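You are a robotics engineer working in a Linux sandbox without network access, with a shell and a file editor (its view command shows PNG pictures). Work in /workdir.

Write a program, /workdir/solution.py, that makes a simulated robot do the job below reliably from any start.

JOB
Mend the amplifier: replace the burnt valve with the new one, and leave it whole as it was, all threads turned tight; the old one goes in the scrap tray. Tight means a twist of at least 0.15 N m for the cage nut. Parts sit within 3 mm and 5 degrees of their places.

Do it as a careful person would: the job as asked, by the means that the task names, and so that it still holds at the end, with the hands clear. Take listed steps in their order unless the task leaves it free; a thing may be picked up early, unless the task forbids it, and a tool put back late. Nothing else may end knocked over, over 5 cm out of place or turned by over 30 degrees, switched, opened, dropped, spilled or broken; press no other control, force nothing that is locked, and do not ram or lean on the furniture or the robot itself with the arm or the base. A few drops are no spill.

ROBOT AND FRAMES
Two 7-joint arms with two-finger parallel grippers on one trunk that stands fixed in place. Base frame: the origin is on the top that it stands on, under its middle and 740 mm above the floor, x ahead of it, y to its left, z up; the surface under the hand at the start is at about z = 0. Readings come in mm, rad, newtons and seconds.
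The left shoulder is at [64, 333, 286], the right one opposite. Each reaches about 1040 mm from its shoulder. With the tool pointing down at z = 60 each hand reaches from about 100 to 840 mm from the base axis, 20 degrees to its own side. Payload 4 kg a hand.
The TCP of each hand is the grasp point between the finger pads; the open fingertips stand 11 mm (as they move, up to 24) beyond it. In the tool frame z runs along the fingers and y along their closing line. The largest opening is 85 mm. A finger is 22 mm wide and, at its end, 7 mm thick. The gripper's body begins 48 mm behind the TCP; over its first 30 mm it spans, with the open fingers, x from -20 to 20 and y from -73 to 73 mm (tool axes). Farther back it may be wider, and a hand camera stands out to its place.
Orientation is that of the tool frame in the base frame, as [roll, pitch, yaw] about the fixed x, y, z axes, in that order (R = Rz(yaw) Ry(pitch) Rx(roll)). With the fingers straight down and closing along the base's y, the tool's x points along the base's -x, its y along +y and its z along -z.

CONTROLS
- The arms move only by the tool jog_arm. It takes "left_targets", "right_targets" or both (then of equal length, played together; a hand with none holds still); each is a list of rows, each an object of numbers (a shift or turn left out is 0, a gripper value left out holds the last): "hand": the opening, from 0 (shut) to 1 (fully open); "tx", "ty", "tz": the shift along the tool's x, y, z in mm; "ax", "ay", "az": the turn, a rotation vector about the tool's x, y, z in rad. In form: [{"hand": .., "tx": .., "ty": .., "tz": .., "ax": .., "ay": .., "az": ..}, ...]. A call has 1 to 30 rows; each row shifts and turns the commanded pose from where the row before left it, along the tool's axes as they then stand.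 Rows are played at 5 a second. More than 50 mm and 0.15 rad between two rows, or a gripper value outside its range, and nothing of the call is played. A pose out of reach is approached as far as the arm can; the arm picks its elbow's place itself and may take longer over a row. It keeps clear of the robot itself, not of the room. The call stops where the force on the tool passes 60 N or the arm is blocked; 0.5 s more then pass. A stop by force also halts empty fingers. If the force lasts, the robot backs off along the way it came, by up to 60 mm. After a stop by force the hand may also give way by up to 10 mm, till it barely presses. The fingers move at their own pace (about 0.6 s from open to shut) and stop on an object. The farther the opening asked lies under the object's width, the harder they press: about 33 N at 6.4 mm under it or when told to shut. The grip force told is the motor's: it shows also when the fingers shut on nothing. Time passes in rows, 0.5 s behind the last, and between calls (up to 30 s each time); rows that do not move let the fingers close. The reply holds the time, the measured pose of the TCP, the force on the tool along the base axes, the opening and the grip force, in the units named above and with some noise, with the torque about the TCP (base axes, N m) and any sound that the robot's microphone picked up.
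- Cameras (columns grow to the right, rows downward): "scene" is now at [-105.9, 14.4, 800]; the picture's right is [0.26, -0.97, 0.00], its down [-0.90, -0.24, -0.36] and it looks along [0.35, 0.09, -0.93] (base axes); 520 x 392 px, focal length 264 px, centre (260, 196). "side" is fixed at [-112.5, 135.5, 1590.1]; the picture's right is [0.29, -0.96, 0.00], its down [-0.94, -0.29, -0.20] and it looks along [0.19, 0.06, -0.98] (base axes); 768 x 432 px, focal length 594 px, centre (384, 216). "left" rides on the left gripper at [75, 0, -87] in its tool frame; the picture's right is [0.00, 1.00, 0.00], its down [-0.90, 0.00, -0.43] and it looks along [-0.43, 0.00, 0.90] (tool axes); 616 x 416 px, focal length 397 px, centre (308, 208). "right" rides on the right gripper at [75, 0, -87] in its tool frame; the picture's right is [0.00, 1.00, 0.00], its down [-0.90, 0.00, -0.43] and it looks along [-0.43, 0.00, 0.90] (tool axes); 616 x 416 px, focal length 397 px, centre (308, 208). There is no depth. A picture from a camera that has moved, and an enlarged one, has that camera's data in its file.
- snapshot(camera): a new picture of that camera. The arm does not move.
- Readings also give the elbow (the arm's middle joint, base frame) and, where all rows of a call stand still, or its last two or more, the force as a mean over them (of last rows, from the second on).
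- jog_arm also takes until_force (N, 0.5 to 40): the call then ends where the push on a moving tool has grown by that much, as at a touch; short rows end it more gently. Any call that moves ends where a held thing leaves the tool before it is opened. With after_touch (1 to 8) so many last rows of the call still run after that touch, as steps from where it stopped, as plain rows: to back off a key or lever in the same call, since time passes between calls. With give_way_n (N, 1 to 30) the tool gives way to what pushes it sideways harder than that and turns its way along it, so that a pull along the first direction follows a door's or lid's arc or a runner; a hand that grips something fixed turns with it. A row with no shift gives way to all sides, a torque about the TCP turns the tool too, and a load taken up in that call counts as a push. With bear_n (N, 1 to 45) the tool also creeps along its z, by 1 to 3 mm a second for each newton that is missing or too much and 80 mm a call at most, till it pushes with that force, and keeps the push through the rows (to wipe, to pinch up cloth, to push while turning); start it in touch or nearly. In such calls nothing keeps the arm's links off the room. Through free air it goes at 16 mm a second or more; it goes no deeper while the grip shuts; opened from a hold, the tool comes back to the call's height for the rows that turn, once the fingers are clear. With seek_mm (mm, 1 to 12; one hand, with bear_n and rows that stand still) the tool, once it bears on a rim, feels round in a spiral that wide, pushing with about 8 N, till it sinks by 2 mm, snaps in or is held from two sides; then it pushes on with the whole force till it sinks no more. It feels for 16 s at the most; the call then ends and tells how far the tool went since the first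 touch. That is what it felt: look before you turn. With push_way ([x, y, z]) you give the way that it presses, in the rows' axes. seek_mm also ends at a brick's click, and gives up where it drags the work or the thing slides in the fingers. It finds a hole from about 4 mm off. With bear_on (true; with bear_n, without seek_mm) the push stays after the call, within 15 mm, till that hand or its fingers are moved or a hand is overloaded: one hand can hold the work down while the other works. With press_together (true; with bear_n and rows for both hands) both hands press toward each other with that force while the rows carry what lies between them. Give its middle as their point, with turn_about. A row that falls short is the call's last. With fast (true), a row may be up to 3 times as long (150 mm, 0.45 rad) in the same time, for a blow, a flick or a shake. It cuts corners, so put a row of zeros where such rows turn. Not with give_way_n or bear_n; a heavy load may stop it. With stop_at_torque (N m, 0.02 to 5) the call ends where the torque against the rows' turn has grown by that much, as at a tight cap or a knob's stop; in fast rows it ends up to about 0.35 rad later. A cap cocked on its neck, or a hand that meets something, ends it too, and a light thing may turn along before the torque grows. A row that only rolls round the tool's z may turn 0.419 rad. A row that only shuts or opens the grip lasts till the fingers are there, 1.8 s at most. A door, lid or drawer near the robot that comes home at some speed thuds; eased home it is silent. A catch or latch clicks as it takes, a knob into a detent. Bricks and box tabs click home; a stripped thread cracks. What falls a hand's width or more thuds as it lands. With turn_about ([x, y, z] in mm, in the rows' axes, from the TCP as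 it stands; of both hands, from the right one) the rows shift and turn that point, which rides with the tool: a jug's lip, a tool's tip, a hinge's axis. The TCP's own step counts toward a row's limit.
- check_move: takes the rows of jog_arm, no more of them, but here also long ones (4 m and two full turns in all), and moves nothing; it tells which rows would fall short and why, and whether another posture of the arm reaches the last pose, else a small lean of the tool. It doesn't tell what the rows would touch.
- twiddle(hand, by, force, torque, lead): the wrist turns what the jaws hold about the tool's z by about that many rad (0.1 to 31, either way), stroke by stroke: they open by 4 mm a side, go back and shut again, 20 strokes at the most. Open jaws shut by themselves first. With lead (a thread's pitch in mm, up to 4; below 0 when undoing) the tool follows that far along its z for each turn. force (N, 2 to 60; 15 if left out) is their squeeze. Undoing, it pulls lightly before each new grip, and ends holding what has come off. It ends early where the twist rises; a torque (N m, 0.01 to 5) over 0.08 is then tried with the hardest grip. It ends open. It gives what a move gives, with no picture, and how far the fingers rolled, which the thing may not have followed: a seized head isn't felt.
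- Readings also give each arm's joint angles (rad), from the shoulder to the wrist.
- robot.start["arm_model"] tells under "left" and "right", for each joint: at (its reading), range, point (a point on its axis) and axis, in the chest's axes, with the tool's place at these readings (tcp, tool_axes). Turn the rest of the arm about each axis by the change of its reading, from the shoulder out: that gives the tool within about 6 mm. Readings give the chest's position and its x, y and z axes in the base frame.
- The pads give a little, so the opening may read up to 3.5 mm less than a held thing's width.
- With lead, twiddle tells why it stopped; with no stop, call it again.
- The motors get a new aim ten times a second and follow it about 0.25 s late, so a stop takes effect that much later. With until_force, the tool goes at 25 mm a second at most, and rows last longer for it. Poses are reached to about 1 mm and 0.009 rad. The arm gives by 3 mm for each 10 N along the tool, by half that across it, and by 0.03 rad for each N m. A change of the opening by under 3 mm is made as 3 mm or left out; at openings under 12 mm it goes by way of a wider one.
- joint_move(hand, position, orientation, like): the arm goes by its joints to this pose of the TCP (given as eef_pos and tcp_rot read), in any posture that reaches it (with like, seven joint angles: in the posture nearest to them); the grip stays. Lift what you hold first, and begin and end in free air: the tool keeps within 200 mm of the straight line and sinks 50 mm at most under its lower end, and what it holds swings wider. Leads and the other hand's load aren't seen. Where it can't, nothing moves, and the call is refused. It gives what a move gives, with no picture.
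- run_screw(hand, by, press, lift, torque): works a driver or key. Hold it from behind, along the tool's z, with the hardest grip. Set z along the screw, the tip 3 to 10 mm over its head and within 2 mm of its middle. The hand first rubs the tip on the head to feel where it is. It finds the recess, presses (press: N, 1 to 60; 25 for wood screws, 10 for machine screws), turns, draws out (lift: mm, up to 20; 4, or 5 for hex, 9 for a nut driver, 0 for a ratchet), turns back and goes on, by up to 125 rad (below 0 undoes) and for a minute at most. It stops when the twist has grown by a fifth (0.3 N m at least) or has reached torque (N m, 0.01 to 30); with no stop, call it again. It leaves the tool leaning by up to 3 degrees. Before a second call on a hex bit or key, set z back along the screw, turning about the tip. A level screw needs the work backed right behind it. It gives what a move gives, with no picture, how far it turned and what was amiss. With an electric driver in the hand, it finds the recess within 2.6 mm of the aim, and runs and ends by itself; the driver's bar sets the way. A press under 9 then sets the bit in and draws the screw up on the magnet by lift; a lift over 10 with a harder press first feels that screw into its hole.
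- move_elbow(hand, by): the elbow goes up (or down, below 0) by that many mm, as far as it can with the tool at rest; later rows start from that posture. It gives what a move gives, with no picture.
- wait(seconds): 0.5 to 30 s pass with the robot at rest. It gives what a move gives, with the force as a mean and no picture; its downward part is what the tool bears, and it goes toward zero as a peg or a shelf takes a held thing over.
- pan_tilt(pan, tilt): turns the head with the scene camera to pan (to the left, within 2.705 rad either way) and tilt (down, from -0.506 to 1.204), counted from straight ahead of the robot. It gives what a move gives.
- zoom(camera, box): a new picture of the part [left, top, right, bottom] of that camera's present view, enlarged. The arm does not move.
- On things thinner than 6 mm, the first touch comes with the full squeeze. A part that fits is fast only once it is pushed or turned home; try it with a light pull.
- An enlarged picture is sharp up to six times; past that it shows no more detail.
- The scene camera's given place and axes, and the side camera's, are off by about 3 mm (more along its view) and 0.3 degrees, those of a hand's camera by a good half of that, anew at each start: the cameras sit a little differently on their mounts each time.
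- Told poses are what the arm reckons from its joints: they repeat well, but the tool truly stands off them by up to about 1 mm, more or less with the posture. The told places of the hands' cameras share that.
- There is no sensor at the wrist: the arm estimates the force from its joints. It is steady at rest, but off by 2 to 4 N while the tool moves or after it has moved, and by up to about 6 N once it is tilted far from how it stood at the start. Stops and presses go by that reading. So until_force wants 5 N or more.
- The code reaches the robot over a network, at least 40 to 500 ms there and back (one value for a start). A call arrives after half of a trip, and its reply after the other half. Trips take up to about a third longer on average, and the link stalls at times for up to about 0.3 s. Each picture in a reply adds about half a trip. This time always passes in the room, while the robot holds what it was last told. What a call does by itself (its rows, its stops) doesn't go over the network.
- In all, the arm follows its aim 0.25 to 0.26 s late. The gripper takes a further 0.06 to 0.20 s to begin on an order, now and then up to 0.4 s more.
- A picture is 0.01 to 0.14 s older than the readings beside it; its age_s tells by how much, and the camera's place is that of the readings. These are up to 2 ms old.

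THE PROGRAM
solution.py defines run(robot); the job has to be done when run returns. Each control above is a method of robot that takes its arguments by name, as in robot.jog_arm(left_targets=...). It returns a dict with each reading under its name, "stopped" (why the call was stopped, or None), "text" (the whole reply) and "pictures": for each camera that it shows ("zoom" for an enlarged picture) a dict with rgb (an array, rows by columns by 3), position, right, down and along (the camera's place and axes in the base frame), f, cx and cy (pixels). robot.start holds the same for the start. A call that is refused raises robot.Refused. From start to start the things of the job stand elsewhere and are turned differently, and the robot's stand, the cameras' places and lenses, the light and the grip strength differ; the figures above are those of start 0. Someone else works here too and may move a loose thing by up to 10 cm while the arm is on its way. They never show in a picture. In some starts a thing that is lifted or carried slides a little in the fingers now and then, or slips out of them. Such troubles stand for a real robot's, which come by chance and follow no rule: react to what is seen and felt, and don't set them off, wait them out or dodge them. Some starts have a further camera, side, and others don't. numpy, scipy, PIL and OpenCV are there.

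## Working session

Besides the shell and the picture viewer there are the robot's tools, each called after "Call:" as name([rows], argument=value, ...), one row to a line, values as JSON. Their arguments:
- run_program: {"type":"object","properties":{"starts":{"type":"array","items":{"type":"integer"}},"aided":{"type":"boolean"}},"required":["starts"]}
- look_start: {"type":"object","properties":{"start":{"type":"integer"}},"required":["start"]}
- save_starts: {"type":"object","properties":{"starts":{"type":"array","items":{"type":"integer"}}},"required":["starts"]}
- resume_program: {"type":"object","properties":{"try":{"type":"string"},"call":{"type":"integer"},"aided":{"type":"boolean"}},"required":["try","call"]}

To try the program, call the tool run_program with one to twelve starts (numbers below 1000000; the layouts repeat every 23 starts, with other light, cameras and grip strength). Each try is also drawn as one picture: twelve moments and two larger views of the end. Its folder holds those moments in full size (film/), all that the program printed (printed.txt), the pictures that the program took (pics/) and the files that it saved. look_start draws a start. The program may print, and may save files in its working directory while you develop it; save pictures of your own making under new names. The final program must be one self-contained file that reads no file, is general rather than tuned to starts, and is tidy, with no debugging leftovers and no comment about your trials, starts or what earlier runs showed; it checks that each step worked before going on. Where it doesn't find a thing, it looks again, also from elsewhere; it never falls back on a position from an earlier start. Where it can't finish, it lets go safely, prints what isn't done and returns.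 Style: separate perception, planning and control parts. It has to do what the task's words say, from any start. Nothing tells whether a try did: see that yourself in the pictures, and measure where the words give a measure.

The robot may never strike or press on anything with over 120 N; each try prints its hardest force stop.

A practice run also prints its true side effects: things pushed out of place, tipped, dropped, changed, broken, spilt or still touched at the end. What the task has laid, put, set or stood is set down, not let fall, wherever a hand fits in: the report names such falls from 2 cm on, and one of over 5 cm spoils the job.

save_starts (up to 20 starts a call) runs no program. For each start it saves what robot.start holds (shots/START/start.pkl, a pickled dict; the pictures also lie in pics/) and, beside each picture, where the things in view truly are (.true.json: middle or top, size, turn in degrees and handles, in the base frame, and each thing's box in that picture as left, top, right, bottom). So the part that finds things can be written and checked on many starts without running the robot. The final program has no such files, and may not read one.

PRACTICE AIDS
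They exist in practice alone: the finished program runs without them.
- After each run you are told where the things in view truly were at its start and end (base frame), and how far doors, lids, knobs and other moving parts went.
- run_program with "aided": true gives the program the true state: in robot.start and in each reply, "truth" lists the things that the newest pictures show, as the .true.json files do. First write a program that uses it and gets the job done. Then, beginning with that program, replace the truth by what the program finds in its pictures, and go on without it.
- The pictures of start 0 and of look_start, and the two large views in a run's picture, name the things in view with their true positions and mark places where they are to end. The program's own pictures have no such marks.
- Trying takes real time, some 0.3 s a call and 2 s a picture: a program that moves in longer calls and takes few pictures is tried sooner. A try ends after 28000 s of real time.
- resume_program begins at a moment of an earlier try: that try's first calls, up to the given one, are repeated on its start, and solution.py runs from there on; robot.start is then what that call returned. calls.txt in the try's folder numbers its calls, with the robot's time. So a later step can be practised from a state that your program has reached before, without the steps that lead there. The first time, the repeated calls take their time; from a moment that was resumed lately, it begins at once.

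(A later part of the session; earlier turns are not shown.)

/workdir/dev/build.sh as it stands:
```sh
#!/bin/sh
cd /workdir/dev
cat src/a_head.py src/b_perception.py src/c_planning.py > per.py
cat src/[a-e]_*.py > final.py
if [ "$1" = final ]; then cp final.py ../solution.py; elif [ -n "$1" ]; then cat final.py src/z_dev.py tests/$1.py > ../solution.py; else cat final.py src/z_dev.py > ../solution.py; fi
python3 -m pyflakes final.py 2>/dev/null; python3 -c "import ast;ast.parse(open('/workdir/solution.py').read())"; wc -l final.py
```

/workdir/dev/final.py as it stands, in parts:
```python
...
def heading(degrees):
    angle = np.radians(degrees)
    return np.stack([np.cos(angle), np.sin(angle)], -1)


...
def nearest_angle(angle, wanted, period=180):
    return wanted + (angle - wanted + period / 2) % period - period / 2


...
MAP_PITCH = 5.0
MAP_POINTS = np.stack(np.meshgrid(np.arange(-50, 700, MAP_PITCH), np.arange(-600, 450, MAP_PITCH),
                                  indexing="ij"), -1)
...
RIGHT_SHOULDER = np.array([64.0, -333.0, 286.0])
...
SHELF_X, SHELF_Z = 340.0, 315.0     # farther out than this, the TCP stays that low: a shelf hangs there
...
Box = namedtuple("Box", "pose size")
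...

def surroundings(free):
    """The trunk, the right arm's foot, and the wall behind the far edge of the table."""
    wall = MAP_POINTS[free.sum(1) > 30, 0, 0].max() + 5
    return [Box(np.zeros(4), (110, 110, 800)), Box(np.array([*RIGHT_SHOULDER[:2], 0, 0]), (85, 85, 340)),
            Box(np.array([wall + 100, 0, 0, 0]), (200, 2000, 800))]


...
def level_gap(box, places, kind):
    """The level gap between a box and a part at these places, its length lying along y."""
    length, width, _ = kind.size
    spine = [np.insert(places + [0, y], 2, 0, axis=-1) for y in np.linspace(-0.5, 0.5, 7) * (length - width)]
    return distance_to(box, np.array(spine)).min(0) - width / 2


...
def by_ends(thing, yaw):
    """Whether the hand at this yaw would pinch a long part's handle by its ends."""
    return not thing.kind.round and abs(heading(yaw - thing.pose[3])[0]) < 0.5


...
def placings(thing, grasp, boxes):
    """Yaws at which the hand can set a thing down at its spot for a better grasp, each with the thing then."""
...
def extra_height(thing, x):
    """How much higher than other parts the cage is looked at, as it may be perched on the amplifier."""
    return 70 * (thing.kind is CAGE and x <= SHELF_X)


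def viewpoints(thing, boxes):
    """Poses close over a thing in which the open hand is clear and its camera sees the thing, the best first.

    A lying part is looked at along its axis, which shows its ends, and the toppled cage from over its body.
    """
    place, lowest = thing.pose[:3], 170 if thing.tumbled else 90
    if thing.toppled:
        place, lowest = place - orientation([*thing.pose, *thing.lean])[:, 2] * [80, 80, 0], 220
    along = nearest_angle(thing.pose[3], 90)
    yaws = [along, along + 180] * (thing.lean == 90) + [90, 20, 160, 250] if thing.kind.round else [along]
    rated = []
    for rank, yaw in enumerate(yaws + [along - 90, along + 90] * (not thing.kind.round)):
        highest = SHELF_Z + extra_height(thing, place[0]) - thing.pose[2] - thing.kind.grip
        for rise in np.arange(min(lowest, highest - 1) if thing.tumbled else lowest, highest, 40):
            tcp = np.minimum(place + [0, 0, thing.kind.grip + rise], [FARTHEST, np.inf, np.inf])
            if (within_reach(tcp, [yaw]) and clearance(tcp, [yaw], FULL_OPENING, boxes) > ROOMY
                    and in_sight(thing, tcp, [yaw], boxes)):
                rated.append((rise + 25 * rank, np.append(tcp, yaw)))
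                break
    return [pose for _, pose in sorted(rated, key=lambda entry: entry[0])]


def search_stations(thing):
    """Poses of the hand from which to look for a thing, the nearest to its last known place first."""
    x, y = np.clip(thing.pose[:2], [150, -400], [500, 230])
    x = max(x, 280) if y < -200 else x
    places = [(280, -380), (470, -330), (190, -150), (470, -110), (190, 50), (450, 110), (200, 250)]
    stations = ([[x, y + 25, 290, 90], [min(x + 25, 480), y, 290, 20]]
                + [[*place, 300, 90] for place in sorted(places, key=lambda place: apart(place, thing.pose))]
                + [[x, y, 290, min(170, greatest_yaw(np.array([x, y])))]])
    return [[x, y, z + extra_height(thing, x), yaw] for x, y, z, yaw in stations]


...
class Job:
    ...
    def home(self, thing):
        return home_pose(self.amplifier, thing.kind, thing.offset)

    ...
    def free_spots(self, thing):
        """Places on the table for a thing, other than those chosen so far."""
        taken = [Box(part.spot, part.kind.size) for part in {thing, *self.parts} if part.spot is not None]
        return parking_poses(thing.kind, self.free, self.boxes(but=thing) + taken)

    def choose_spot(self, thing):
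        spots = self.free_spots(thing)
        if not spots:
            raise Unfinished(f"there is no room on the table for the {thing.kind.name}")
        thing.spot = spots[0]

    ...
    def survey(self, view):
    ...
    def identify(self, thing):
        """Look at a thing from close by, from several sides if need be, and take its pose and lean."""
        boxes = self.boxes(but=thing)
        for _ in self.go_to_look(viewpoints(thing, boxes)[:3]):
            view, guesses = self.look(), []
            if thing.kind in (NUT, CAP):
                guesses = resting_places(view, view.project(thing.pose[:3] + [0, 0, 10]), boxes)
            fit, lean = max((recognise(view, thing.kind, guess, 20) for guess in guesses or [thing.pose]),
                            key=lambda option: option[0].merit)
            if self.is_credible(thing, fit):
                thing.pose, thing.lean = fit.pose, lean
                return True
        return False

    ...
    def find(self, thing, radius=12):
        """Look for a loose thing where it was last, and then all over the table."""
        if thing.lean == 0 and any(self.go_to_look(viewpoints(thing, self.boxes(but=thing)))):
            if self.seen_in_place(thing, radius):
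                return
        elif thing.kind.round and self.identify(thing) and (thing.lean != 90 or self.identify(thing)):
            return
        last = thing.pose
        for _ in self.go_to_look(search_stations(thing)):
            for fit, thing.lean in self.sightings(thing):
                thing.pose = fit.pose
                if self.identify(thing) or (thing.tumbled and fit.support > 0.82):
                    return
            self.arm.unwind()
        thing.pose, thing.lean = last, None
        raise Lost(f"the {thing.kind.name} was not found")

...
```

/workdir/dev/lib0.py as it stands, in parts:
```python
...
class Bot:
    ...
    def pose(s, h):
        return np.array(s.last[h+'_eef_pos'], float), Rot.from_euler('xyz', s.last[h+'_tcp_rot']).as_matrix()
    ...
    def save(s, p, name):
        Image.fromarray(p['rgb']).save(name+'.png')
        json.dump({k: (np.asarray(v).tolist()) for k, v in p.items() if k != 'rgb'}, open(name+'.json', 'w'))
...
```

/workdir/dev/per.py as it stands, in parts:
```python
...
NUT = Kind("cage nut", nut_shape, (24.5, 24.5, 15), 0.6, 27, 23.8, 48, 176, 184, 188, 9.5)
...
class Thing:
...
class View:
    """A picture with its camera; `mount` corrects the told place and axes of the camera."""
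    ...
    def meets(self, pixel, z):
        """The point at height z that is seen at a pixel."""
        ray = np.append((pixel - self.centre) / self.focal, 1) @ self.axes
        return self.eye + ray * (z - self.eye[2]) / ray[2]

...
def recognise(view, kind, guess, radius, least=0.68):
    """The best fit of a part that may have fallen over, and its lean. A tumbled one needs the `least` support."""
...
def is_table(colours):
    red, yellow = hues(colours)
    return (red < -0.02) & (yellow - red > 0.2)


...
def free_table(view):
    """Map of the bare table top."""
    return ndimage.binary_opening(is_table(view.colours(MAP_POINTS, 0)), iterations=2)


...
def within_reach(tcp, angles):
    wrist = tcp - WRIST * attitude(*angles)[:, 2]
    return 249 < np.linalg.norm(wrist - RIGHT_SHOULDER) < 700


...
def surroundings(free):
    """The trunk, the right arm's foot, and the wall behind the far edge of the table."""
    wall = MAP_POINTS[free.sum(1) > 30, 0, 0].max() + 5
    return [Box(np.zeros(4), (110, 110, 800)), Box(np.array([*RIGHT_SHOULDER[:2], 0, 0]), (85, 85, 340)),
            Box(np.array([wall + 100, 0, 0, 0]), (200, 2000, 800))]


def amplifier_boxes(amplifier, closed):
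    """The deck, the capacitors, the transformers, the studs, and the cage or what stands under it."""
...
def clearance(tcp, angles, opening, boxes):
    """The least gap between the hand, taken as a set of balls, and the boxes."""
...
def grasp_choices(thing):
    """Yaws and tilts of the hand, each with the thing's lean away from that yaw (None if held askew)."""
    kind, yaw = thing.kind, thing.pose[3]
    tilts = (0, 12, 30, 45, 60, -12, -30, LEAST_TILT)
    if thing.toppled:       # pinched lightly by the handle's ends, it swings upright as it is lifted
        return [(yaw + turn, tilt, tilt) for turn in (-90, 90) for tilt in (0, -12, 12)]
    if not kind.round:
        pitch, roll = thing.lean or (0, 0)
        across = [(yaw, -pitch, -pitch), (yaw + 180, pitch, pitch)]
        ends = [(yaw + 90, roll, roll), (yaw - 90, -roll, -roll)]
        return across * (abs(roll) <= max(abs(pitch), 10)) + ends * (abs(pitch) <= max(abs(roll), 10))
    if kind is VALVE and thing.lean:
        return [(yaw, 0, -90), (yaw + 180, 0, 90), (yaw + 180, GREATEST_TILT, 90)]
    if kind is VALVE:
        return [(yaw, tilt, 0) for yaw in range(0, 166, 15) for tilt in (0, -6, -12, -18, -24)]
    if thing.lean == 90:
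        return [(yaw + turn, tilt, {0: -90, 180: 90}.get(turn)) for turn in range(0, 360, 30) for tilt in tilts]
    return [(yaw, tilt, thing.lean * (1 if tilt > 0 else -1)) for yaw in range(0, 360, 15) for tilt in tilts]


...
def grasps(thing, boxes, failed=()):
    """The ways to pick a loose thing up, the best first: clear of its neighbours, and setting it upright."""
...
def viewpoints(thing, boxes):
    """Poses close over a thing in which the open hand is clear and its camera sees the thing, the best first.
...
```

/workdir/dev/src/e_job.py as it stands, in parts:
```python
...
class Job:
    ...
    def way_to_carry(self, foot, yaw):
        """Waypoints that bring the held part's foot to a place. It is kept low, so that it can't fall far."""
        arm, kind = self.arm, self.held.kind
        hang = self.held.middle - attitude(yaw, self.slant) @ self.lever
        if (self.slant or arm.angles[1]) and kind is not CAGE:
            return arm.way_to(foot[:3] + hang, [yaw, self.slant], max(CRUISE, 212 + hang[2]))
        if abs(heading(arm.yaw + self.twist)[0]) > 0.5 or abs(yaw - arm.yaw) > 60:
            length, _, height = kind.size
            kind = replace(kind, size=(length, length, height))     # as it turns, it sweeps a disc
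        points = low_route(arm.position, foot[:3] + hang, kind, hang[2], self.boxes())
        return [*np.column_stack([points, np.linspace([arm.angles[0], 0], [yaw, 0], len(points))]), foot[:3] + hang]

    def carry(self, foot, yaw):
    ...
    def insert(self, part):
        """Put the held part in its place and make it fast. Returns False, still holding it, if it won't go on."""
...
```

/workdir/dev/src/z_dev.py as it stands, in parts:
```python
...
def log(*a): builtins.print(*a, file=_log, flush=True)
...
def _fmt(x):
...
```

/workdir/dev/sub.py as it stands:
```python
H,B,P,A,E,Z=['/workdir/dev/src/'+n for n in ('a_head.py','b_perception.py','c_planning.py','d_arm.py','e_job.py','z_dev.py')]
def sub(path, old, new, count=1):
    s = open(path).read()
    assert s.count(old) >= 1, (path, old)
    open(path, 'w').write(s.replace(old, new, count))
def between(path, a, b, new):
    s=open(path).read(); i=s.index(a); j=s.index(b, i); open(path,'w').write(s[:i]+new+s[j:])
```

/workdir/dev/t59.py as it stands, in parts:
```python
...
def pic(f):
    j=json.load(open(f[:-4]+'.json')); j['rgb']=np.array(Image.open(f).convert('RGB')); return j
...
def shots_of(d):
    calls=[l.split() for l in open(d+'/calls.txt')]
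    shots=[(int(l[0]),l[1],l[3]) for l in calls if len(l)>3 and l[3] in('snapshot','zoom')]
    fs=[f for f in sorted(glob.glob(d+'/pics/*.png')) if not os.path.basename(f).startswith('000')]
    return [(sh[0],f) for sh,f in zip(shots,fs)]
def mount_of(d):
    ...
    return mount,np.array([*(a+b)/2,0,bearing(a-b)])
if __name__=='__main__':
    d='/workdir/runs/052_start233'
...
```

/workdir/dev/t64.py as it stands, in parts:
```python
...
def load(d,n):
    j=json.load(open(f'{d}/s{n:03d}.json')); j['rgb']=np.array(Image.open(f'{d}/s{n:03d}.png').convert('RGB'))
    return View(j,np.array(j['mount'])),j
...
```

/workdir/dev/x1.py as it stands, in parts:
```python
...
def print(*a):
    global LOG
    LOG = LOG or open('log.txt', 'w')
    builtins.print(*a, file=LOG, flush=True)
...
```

View /workdir/dev/f283.png

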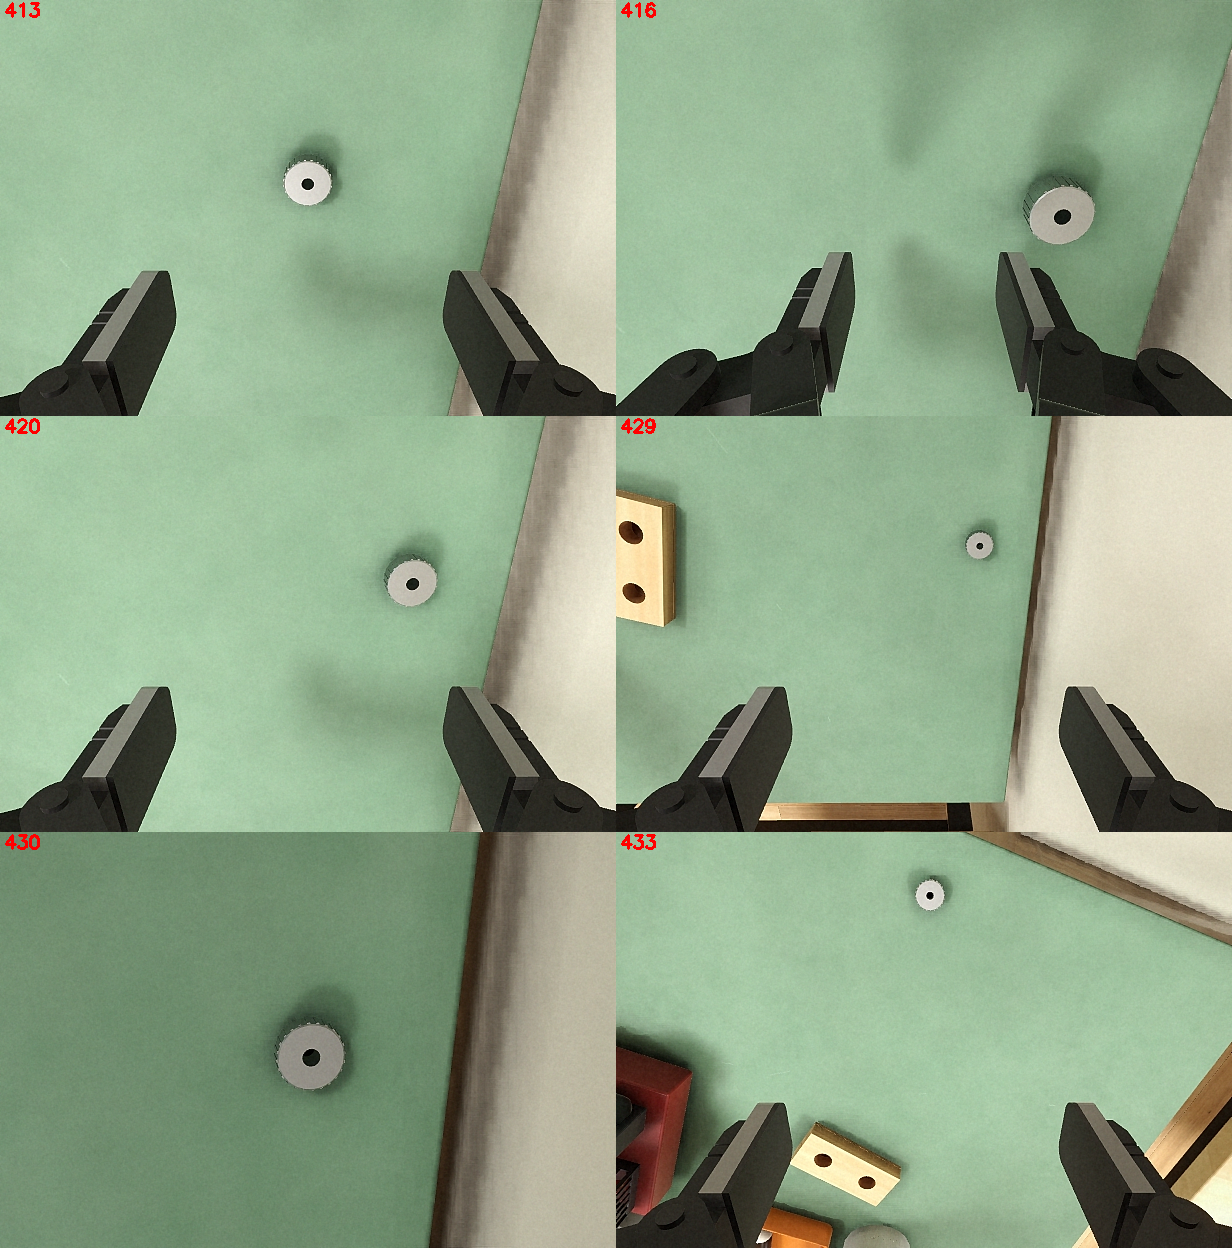

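```bash
cd /workdir/dev; cat > t80.py <<'EOF'
from t59 import *
d='/workdir/runs/066_start283'
SS=shots_of(d); S=dict(SS)
mount,amp=mount_of(d)
free=free_table(View(pic(SS[0][1])))
sur=surroundings(free); print('wall',sur[-1].pose[0]-100)
boxes=sur+amplifier_boxes(amp,True)
v=View(pic(S[430]),mount); fit,lean=recognise(v,NUT,np.array([522,-234,0,0.]),12); print(fit,lean)
nut=Thing(NUT,fit.pose,lean)
print('viewpoints',viewpoints(nut,boxes))
for g in grasps(nut,boxes)[:6]: print(np.array(g,float))
v=View(pic(S[429]),mount)
for px in ([440,0],[433,100],[425,200],[410,300]): pass
im=v.image; 
for row in (20,150,300):
    cols=np.where(is_table(im[row]))[0]; print(v.meets(np.array([cols.max(),row]),0))
EOF
python3 t80.py; for d in /workdir/runs/066_start2*; do python3 - $d <<'EOF'
import sys; sys.path.insert(0,'/workdir/dev')
from t59 import *
d=sys.argv[1]; free=free_table(View(pic(shots_of(d)[0][1]))); print(d[-3:],surroundings(free)[-1].pose[0]-100,end='; ')
EOF
done
```

```text
wall 580.0
Fit(pose=array([ 521.1, -234.9,   -0. ,   -0. ]), support=np.float64(0.9285714285714286), merit=np.int64(60)) 0
viewpoints []
[135.  -12.   23.8  48.   16.4 -12.    0.    4.4]
[150.  -12.   23.8  48.   27.  -12.    0.    4. ]
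[150.    0.   23.8  33.8   5.5   0.    0.    3.7]
[165.  -12.   23.8  48.   25.3 -12.    0.    3.6]
[180.  -12.   23.8  48.   24.7 -12.    0.    3.1]
[60.  30.  23.8 48.  16.3 30.   0.   3.1]
[ 729.4 -143.4    0. ]
[ 734.7 -259.5   -0. ]
[ 763.4 -444.4    0. ]
272 630.0; 273 640.0; 274 635.0; 275 630.0; 276 640.0; 277 640.0; 278 640.0; 279 635.0; 280 630.0; 281 640.0; 282 635.0; 283 580.0; 
```

```bash
cd /workdir/dev; cat > t81.py <<'EOF'
from t59 import *
import re,collections
R=collections.defaultdict(list)
for d in sorted(glob.glob('/workdir/runs/05[12]_start2*')+glob.glob('/workdir/runs/06[126]_start2[0-9][0-9]')):
    s=int(d.split('start')[1])
    if s<200: continue
    try: free=free_table(View(pic(shots_of(d)[0][1])))
    except Exception as e: continue
    R[s%23].append(int(surroundings(free)[-1].pose[0]-100))
for k in sorted(R): print(k,R[k],end='; ')
EOF
python3 t81.py; echo; grep -n "FARTHEST\|SHELF_" src/*.py | cut -c1-170
```

```text
0 [645, 635, 640]; 1 [635, 635, 640]; 2 [635, 625, 640]; 3 [625, 640, 635]; 4 [640, 635, 630]; 5 [640, 645, 645, 640]; 6 [635, 635, 635]; 7 [580, 585, 580]; 8 [630, 630]; 9 [640, 640]; 10 [630, 640]; 11 [635, 640]; 12 [630, 640]; 13 [640, 630]; 14 [635, 630]; 15 [640, 640]; 16 [635, 630]; 17 [630, 640]; 18 [630, 635, 630]; 19 [635, 635, 630]; 20 [645, 635, 640]; 21 [635, 635, 635]; 22 [630, 630, 630]; 
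src/c_planning.py:12:SHELF_X, SHELF_Z = 340.0, 315.0     # farther out than this, the TCP stays that low: a shelf hangs there
src/c_planning.py:13:FARTHEST = 525.0            # farther out than this, the open hand nears the wall
src/c_planning.py:242:    usable = (room > 18) & (reach > 270) & (reach < 600) & (MAP_POINTS[..., 0] <= FARTHEST)
src/c_planning.py:254:        return [*point[:2], height if point[0] <= SHELF_X else min(height, SHELF_Z)]
src/c_planning.py:258:    if height > SHELF_Z and outer[0] > SHELF_X:
src/c_planning.py:259:        points.insert(1, [SHELF_X, outer[1], height])
src/c_planning.py:273:    return np.column_stack([places, np.where(places[:, 0] > SHELF_X, np.minimum(heights, SHELF_Z), heights)])
src/c_planning.py:278:    return 70 * (thing.kind is CAGE and x <= SHELF_X)
src/c_planning.py:293:        highest = SHELF_Z + extra_height(thing, place[0]) - thing.pose[2] - thing.kind.grip
src/c_planning.py:295:            tcp = np.minimum(place + [0, 0, thing.kind.grip + rise], [FARTHEST, np.inf, np.inf])
```

```bash
cd /workdir; ls runs/066_start283/pics | head -6; ls -d shots/* | wc -l; for s in 7 30 53 76 99 122 145; do ls shots/$s/pics 2>/dev/null | grep png | tr '\n' ' '; echo " <- $s"; done; grep -l "shelf" runs/*/printed.txt runs/*/log.txt 2>/dev/null | head; grep -rn -i "shelf" dev/*.py | grep -v "final.py\|per.py" | cut -c1-200 | head
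```

```text
000_left.json
000_left.png
000_right.json
000_right.png
000_scene.json
000_scene.png
83
000_left.png 000_right.png 000_scene.png 000_side.png  <- 7
 <- 30
 <- 53
 <- 76
 <- 99
000_left.png 000_right.png 000_scene.png 000_side.png  <- 122
000_left.png 000_right.png 000_scene.png 000_side.png  <- 145
```

```bash
cd /workdir; python3 - <<'EOF'
from PIL import Image
ims=[Image.open(f'shots/{s}/pics/000_side.png').convert('RGB') for s in (7,122)]
import os
o=[s for s in sorted(os.listdir('shots'),key=int) if os.path.exists(f'shots/{s}/pics/000_side.png') and int(s)%23!=7][:2]
print(o); ims+=[Image.open(f'shots/{s}/pics/000_side.png').convert('RGB') for s in o]
W=Image.new('RGB',(1536,864))
for i,im in enumerate(ims): W.paste(im.resize((768,432)),(i%2*768,i//2*432))
W.save('dev/side7.png')
EOF
```

```text
['0', '1']
```

View /workdir/dev/side7.png

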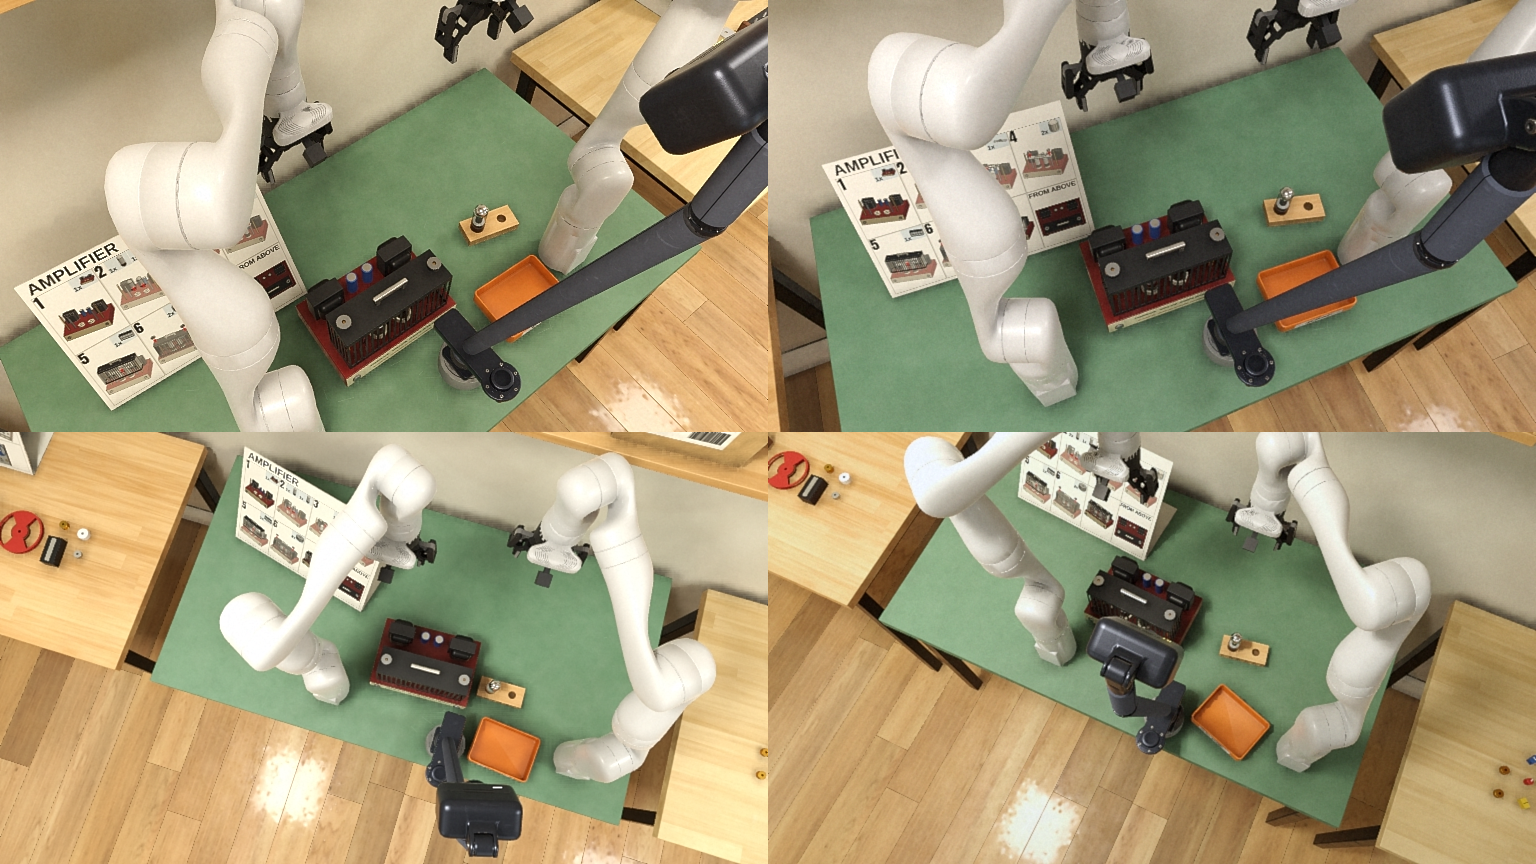

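```bash
cd /workdir/dev; python3 - <<'EOF'
import pickle,os,numpy as np
np.set_printoptions(precision=0,suppress=True,linewidth=200)
rows=[]
for s in sorted(os.listdir('/workdir/shots'),key=int):
    st=pickle.load(open(f'/workdir/shots/{s}/start.pkl','rb'))
    rows.append((int(s),*st['right_eef_pos'],*st['left_eef_pos']))
A=np.array(rows)
print(A[A[:,0]%23==7]); print(A[A[:,0]%23!=7].max(0), A[A[:,0]%23!=7].min(0))
from per import *
import json
from PIL import Image
def pic(f):
    j=json.load(open(f[:-4]+'.json')); j['rgb']=np.array(Image.open(f).convert('RGB')); return j
for s,pxs in ((0,[(528,0),(767,62)]),(7,[(0,28),(45,0)]),(1,[(722,0),(767,14)])):
    v=View(pic(f'/workdir/shots/{s}/pics/000_side.png')); k=v.size[0]/768
    print(s,v.eye,[(z,[v.meets(np.array(p)*k,z)[:2] for p in pxs]) for z in (700,760,820)])
EOF
```

```text
[[   7.  306. -220.  464.  361.  106.  348.]
 [ 122.  312. -209.  394.  368.   81.  349.]
 [ 145.  312. -210.  410.  365.   93.  378.]]
[159. 460.  -1. 474. 457. 399. 477.] [   0.  326. -189.  347.  253.   96.  348.]
0 [-112.  136. 1590.] [(700, [array([483.,  67.]), array([ 489., -330.])]), (760, [array([443.,  72.]), array([ 448., -298.])]), (820, [array([403.,  77.]), array([ 408., -267.])])]
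7 [-201.  351. 1115.] [(700, [array([441., 367.]), array([457., 313.])]), (760, [array([348., 365.]), array([362., 319.])]), (820, [array([255., 363.]), array([267., 324.])])]
1 [-316. -108. 1480.] [(700, [array([ 493., -339.]), array([ 495., -410.])]), (760, [array([ 430., -321.]), array([ 433., -387.])]), (820, [array([ 368., -303.]), array([ 370., -364.])])]
```

```bash
cd /workdir/dev; python3 - <<'EOF'
from sub import *
sub(P,'''SHELF_X, SHELF_Z = 340.0, 315.0     # farther out than this, the TCP stays that low: a shelf hangs there
FARTHEST = 525.0            # farther out than this, the open hand nears the wall
''','''SHELF_X, SHELF_Z = 320.0, 315.0     # farther out than this, the TCP stays that low: a shelf hangs there
OFF_WALL = 110.0            # so far from the wall, the open hand clears it at any yaw
''')
sub(P,'''def surroundings(free):
    """The trunk, the right arm's foot, and the wall behind the far edge of the table."""
    wall = MAP_POINTS[free.sum(1) > 30, 0, 0].max() + 5
    return [Box(np.zeros(4), (110, 110, 800)), Box(np.array([*RIGHT_SHOULDER[:2], 0, 0]), (85, 85, 340)),
            Box(np.array([wall + 100, 0, 0, 0]), (200, 2000, 800))]
''','''def wall_of(free):
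    """The x of the wall behind the far edge of the table."""
    return MAP_POINTS[free.sum(1) > 30, 0, 0].max() + 5


def surroundings(free):
    """The trunk, the right arm's foot, and the wall."""
    return [Box(np.zeros(4), (110, 110, 800)), Box(np.array([*RIGHT_SHOULDER[:2], 0, 0]), (85, 85, 340)),
            Box(np.array([wall_of(free) + 100, 0, 0, 0]), (200, 2000, 800))]
''')
sub(P,'''(MAP_POINTS[..., 0] <= FARTHEST)''','''(MAP_POINTS[..., 0] <= wall_of(free) - OFF_WALL)''')
sub(P,'''def viewpoints(thing, boxes):''','''def viewpoints(thing, free, boxes):''')
sub(P,'''[FARTHEST, np.inf, np.inf])''','''[wall_of(free) - OFF_WALL, np.inf, np.inf])''')
sub(P,'''def search_stations(thing):''','''def search_stations(thing, free):''')
sub(P,'''    return [[x, y, z + extra_height(thing, x), yaw] for x, y, z, yaw in stations]''',
'''    return [[min(x, wall_of(free) - OFF_WALL), y, z + extra_height(thing, x), yaw] for x, y, z, yaw in stations]''')
sub(E,'''viewpoints(thing, boxes)[:3]''','''viewpoints(thing, self.free, boxes)[:3]''')
sub(E,'''viewpoints(thing, self.boxes(but=thing))''','''viewpoints(thing, self.free, self.boxes(but=thing))''')
sub(E,'''search_stations(thing)''','''search_stations(thing, self.free)''')
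EOF
./build.sh final; awk 'length>120' final.py
cat > t82.py <<'EOF'
import sys,glob,pickle,os
from t59 import shots_of,pic
from final import *
from multiprocessing import Pool
np.set_printoptions(precision=0,suppress=True,linewidth=200)
class R: start={'right_eef_pos':[300,0,300],'right_tcp_rot':[3.14,0,3.14]}
def setup(d):
    j=Job(R()); assert j.survey(View(pic(shots_of(d)[0][1])))
    j.amplifier[3]=nearest_angle(j.amplifier[3],90,360)
    for part in sorted(j.parts,key=lambda p:-p.kind.size[0]):
        part.pose=j.home(part); j.choose_spot(part)
    return j
def order(j):
    # state of the table when each thing is fetched
    out=[]; 
    for p in j.parts: p.pose=p.spot.copy()
    base=list(j.loose)
    out.append((j.new_valve,base+j.parts))
    base=[t for t in base if t is not j.new_valve]
    for k in range(len(j.parts),0,-1): out.append((j.parts[k-1],base+j.parts[:k]))
    return out
def job(d):
    j=setup(d); rng=np.random.default_rng(int(d[-3:])); res=[]
    for thing,loose in order(j):
        if thing is j.new_valve: continue
        j.loose=loose; boxes=j.boxes(but=thing); n=0
        while n<12:
            r=rng.uniform(40,100); p=thing.spot+[*r*heading(rng.uniform(0,360)),0,0]
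            if min(level_gap(b,p[:2],thing.kind) for b in boxes)<8: continue
            cell=np.rint((p[:2]-MAP_POINTS[0,0])/MAP_PITCH).astype(int)
            if not j.free[tuple(cell)]: continue
            n+=1; t=replace(thing,pose=p)
            V=viewpoints(t,j.free,boxes); G=grasps(t,boxes)
            ok_place=True
            if G and (G[0].tilt or by_ends(t,G[0].yaw)): ok_place=any(placings(replace(t,spot=s),G[0],boxes) for s in [thing.spot]+j.free_spots(thing)[:3])
            res.append((d[-3:],thing.kind.name,p[:2],len(V),len(G),ok_place,G[0] if G else None,wall_of(j.free)))
        thing.pose=thing.spot
    return res,[(p.kind.name[-3:],p.spot[:2]) for p in j.parts]
if __name__=='__main__':
    ds=[glob.glob(f'/workdir/runs/06[126]_start{s}')[0] for s in range(261,284)]
    with Pool(6) as p: out=p.map(job,ds)
    res=[r for o,_ in out for r in o]
    print(len(res),'no view',sum(r[3]==0 for r in res),'no grasp',sum(r[4]==0 for r in res),'no placing',sum(not r[5] for r in res),'tilted',sum(r[6] is not None and r[6].tilt!=0 for r in res),'tight',sum(r[6] is not None and r[6].gap<4 for r in res))
    for r in res:
        if r[3]==0 or r[4]==0 or not r[5] or r[6].gap<4: print(*r[:6],np.array(r[6] or 0,float),r[7])
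    for k in (0,5,10,22): print(ds[k][-3:],*[f'{n}{s}' for n,s in out[k][1]])
EOF
time python3 t82.py | cut -c1-170 | head -70
```

```text
1902 final.py
1656 no view 0 no grasp 14 no placing 0 tilted 121 tight 9
262 clamp [ 302. -346.] 3 0 True 0.0 640.0
262 cage [579. -32.] 2 1 True [180.   0.  70.  85.   2.   0.   0. -14.] 640.0
262 cage [595. -49.] 2 0 True 0.0 640.0
262 cage [588. -43.] 2 0 True 0.0 640.0
266 cage [573. -53.] 2 1 True [180.   0.  70.  85.  -2.   0.   0. -38.] 630.0
269 cage [582. -18.] 2 0 True 0.0 630.0
269 cage [580. -61.] 2 0 True 0.0 630.0
269 cage [587. -52.] 2 0 True 0.0 630.0
271 cage [571. -65.] 2 1 True [180.   0.  70.  85.   0.   0.   0. -27.] 630.0
272 cage [572.   9.] 2 1 True [180.   0.  70.  85.  -1.   0.   0. -37.] 630.0
273 clamp [ 287. -291.] 3 0 True 0.0 640.0
273 clamp [ 292. -276.] 3 0 True 0.0 640.0
273 clamp [ 435. -272.] 3 0 True 0.0 640.0
273 clamp [ 279. -351.] 3 0 True 0.0 640.0
273 clamp [ 291. -322.] 3 0 True 0.0 640.0
273 clamp [ 293. -335.] 3 0 True 0.0 640.0
274 cage [581.  -7.] 2 0 True 0.0 635.0
274 cage [575. -30.] 2 1 True [180.   0.  70.  85.   1.   0.   0. -25.] 635.0
278 cage [563. -58.] 2 3 True [90.  0.  9. 19.  4.  0.  0.  3.] 640.0
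279 cage [574. -16.] 2 1 True [180.   0.  70.  85.   2.   0.   0. -19.] 635.0
280 cage [553. -84.] 2 3 True [90.  0.  9. 19.  4.  0.  0.  4.] 630.0
280 cage [573.  -4.] 2 1 True [180.   0.  70.  85.  -2.   0.   0. -43.] 630.0
283 cage [533. -56.] 2 0 True 0.0 580.0
261 nut[ 470. -245.] nut[ 370. -200.] age[485. -30.] cap[ 470. -310.] cap[ 350. -135.] amp[ 400. -330.]
266 nut[ 470. -245.] nut[ 365. -200.] age[485. -30.] cap[ 470. -310.] cap[ 330. -260.] amp[ 400. -330.]
271 nut[ 470. -245.] nut[ 330. -240.] age[485. -30.] cap[ 470. -310.] cap[ 385. -200.] amp[ 400. -330.]
283 nut[ 470. -245.] nut[ 345. -215.] age[455. -30.] cap[ 470. -310.] cap[ 330. -280.] amp[ 400. -330.]
real	3m45.128s
user	6m47.923s
sys	0m25.122s
```

```bash
cd /workdir/dev; python3 - <<'EOF'
from sub import *
sub(P,'''        return across * (abs(roll) <= max(abs(pitch), 10)) + ends * (abs(pitch) <= max(abs(roll), 10))
''','''        if not thing.lean:
            return [(way, tilt, 0) for way, _, _ in across + ends for tilt in (0, -15, 15)]
        return across * (abs(roll) <= max(abs(pitch), 10)) + ends * (abs(pitch) <= max(abs(roll), 10))
''')
sub(E,'''        return [*np.column_stack([points, np.linspace([arm.angles[0], 0], [yaw, 0], len(points))]), foot[:3] + hang]
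''','''        angles = np.linspace([arm.angles[0], self.slant], [yaw, self.slant], len(points))
        return [*np.column_stack([points, angles]), foot[:3] + hang]
''')
EOF
./build.sh final; ls tests; cat tests/deckdrop.py | head -40;  time python3 t82.py | cut -c1-170 | head -30
```

```text
1905 final.py
cage.py
cagedrop.py
deckdrop.py
drop.py
hand.py
offstud.py
r237.py
slip.py
wall.py


# test: the far nut is let go over the deck, once on its way out or once on its way back
_carry = Job.carry
def _test_carry(job, foot, yaw):
    t = _state.setdefault('test', dict(rng=np.random.default_rng(int(job.robot.start['pictures']['scene']['f'] * 100)), done=False))
    t.setdefault('outward', t['rng'].random() < 0.5)
    nut, arm = job.parts[1], job.arm
    home = job.home(nut)
    if t['done'] or job.held is not nut or apart(arm.position, foot) < 200 or (apart(foot, home) > 100) != t['outward']:
        return _carry(job, foot, yaw)
    t['done'] = True
    way = job.way_to_carry(foot, yaw)[:-1]
    want = t['rng'].uniform(70, 130) + (0 if t['outward'] else 70)
    k = int(np.argmin([abs(apart(w, home) - want) for w in way]))
    arm.move(*way[:k - 1 if t['outward'] else k], step=40)
    log('TEST drop at', job.held_pose(), 'outward', t['outward'])
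    arm.held_width = None
    rest = way[k - 1:k + 1] if t['outward'] else way[k:k + 2]
    rows, _ = arm.rows(rest, 40); rows[0]['hand'] = 0.45
    arm.jog(rows); arm.reset_aim()
    arm.call('wait', seconds=1.5)
    seen = job.robot.snapshot(camera='right').get('truth', []) + job.robot.pan_tilt(pan=0, tilt=1.2).get('truth', [])
    print('drop out' if t['outward'] else 'drop back', {(tuple(x['centre']), x['tilt']) for x in seen if x['name'] == 'cage nut' and 'centre' in x})
    raise Dropped
Job.carry = _test_carry
1656 no view 0 no grasp 0 no placing 0 tilted 143 tight 2
278 cage [563. -58.] 2 9 True [90.  0.  9. 19.  4.  0.  0.  3.] 640.0
280 cage [553. -84.] 2 9 True [90.  0.  9. 19.  4.  0.  0.  4.] 630.0
261 nut[ 470. -245.] nut[ 370. -200.] age[485. -30.] cap[ 470. -310.] cap[ 350. -135.] amp[ 400. -330.]
266 nut[ 470. -245.] nut[ 365. -200.] age[485. -30.] cap[ 470. -310.] cap[ 330. -260.] amp[ 400. -330.]
271 nut[ 470. -245.] nut[ 330. -240.] age[485. -30.] cap[ 470. -310.] cap[ 385. -200.] amp[ 400. -330.]
283 nut[ 470. -245.] nut[ 345. -215.] age[455. -30.] cap[ 470. -310.] cap[ 330. -280.] amp[ 400. -330.]
real	3m34.384s
user	6m30.557s
sys	0m24.425s
```

```bash
cd /workdir/dev; cat > tests/moved.py <<'EOF'


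# test: each part is parked up to 10 cm off its spot, and the program is told the spot when it comes back for it
_park, _put_in, _grasps = Job.park, Job.put_in, grasps
def _rng(job):
    return _state.setdefault('rng', np.random.default_rng(int(job.robot.start['pictures']['scene']['f'] * 100)))
def _test_park(job, part):
    told = _state.setdefault('told', {})
    if part not in told:
        rng, spot = _rng(job), part.spot.copy()
        boxes = job.boxes(but=part) + [Box(p.spot, p.kind.size) for p in job.parts if p is not part]
        for _ in range(300):
            new = spot + [*rng.uniform(45, 100) * heading(rng.uniform(0, 360) if rng.random() < 0.5 else rng.uniform(-40, 40)), 0, 0]
            tcp = new[:3] + [0, 0, part.kind.grip]
            hands = all(clearance(p.spot[:3] + [0, 0, p.kind.grip], [90], 50, [Box(new, part.kind.size)]) > 10 for p in job.parts if p is not part)
            if hands and min(level_gap(b, new[:2], part.kind) for b in boxes) > 15 and within_reach(tcp, [90]) and clearance(tcp, [90], 50, boxes) > 8 and job.free[tuple(np.rint((new[:2] - MAP_POINTS[0, 0]) / MAP_PITCH).astype(int))]:
                part.spot = new; break
        told[part] = spot
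        _park(job, part)
        log('TEST parked', part.kind.name, part.spot, 'told', spot)
        return
    _park(job, part)
def _test_put_in(job, part):
    if part in _state['told']:
        part.pose = _state['told'][part].copy()
    elif part is job.new_valve:
        part.pose = part.pose + [*_rng(job).uniform(45, 100) * heading(_rng(job).uniform(-100, 0)), 0, 0]
    _state['tilt_first'] = None if part.kind.round else part
    _put_in(job, part)
def grasps(thing, boxes, failed=()):
    found = _grasps(thing, boxes, failed)
    if thing is _state.get('tilt_first'):
        _state['tilt_first'] = None
        ends = _state['rng'].random() < 0.6
        pick = [g for g in found if g.tilt and by_ends(thing, g.yaw) == ends and g.gap > 3]
        log('TEST tilted', thing.kind.name, _fmt(pick[:1]))
        return pick + found
    return found
Job.park, Job.put_in = _test_park, _test_put_in
EOF
./build.sh moved
```

```text
1905 final.py
```

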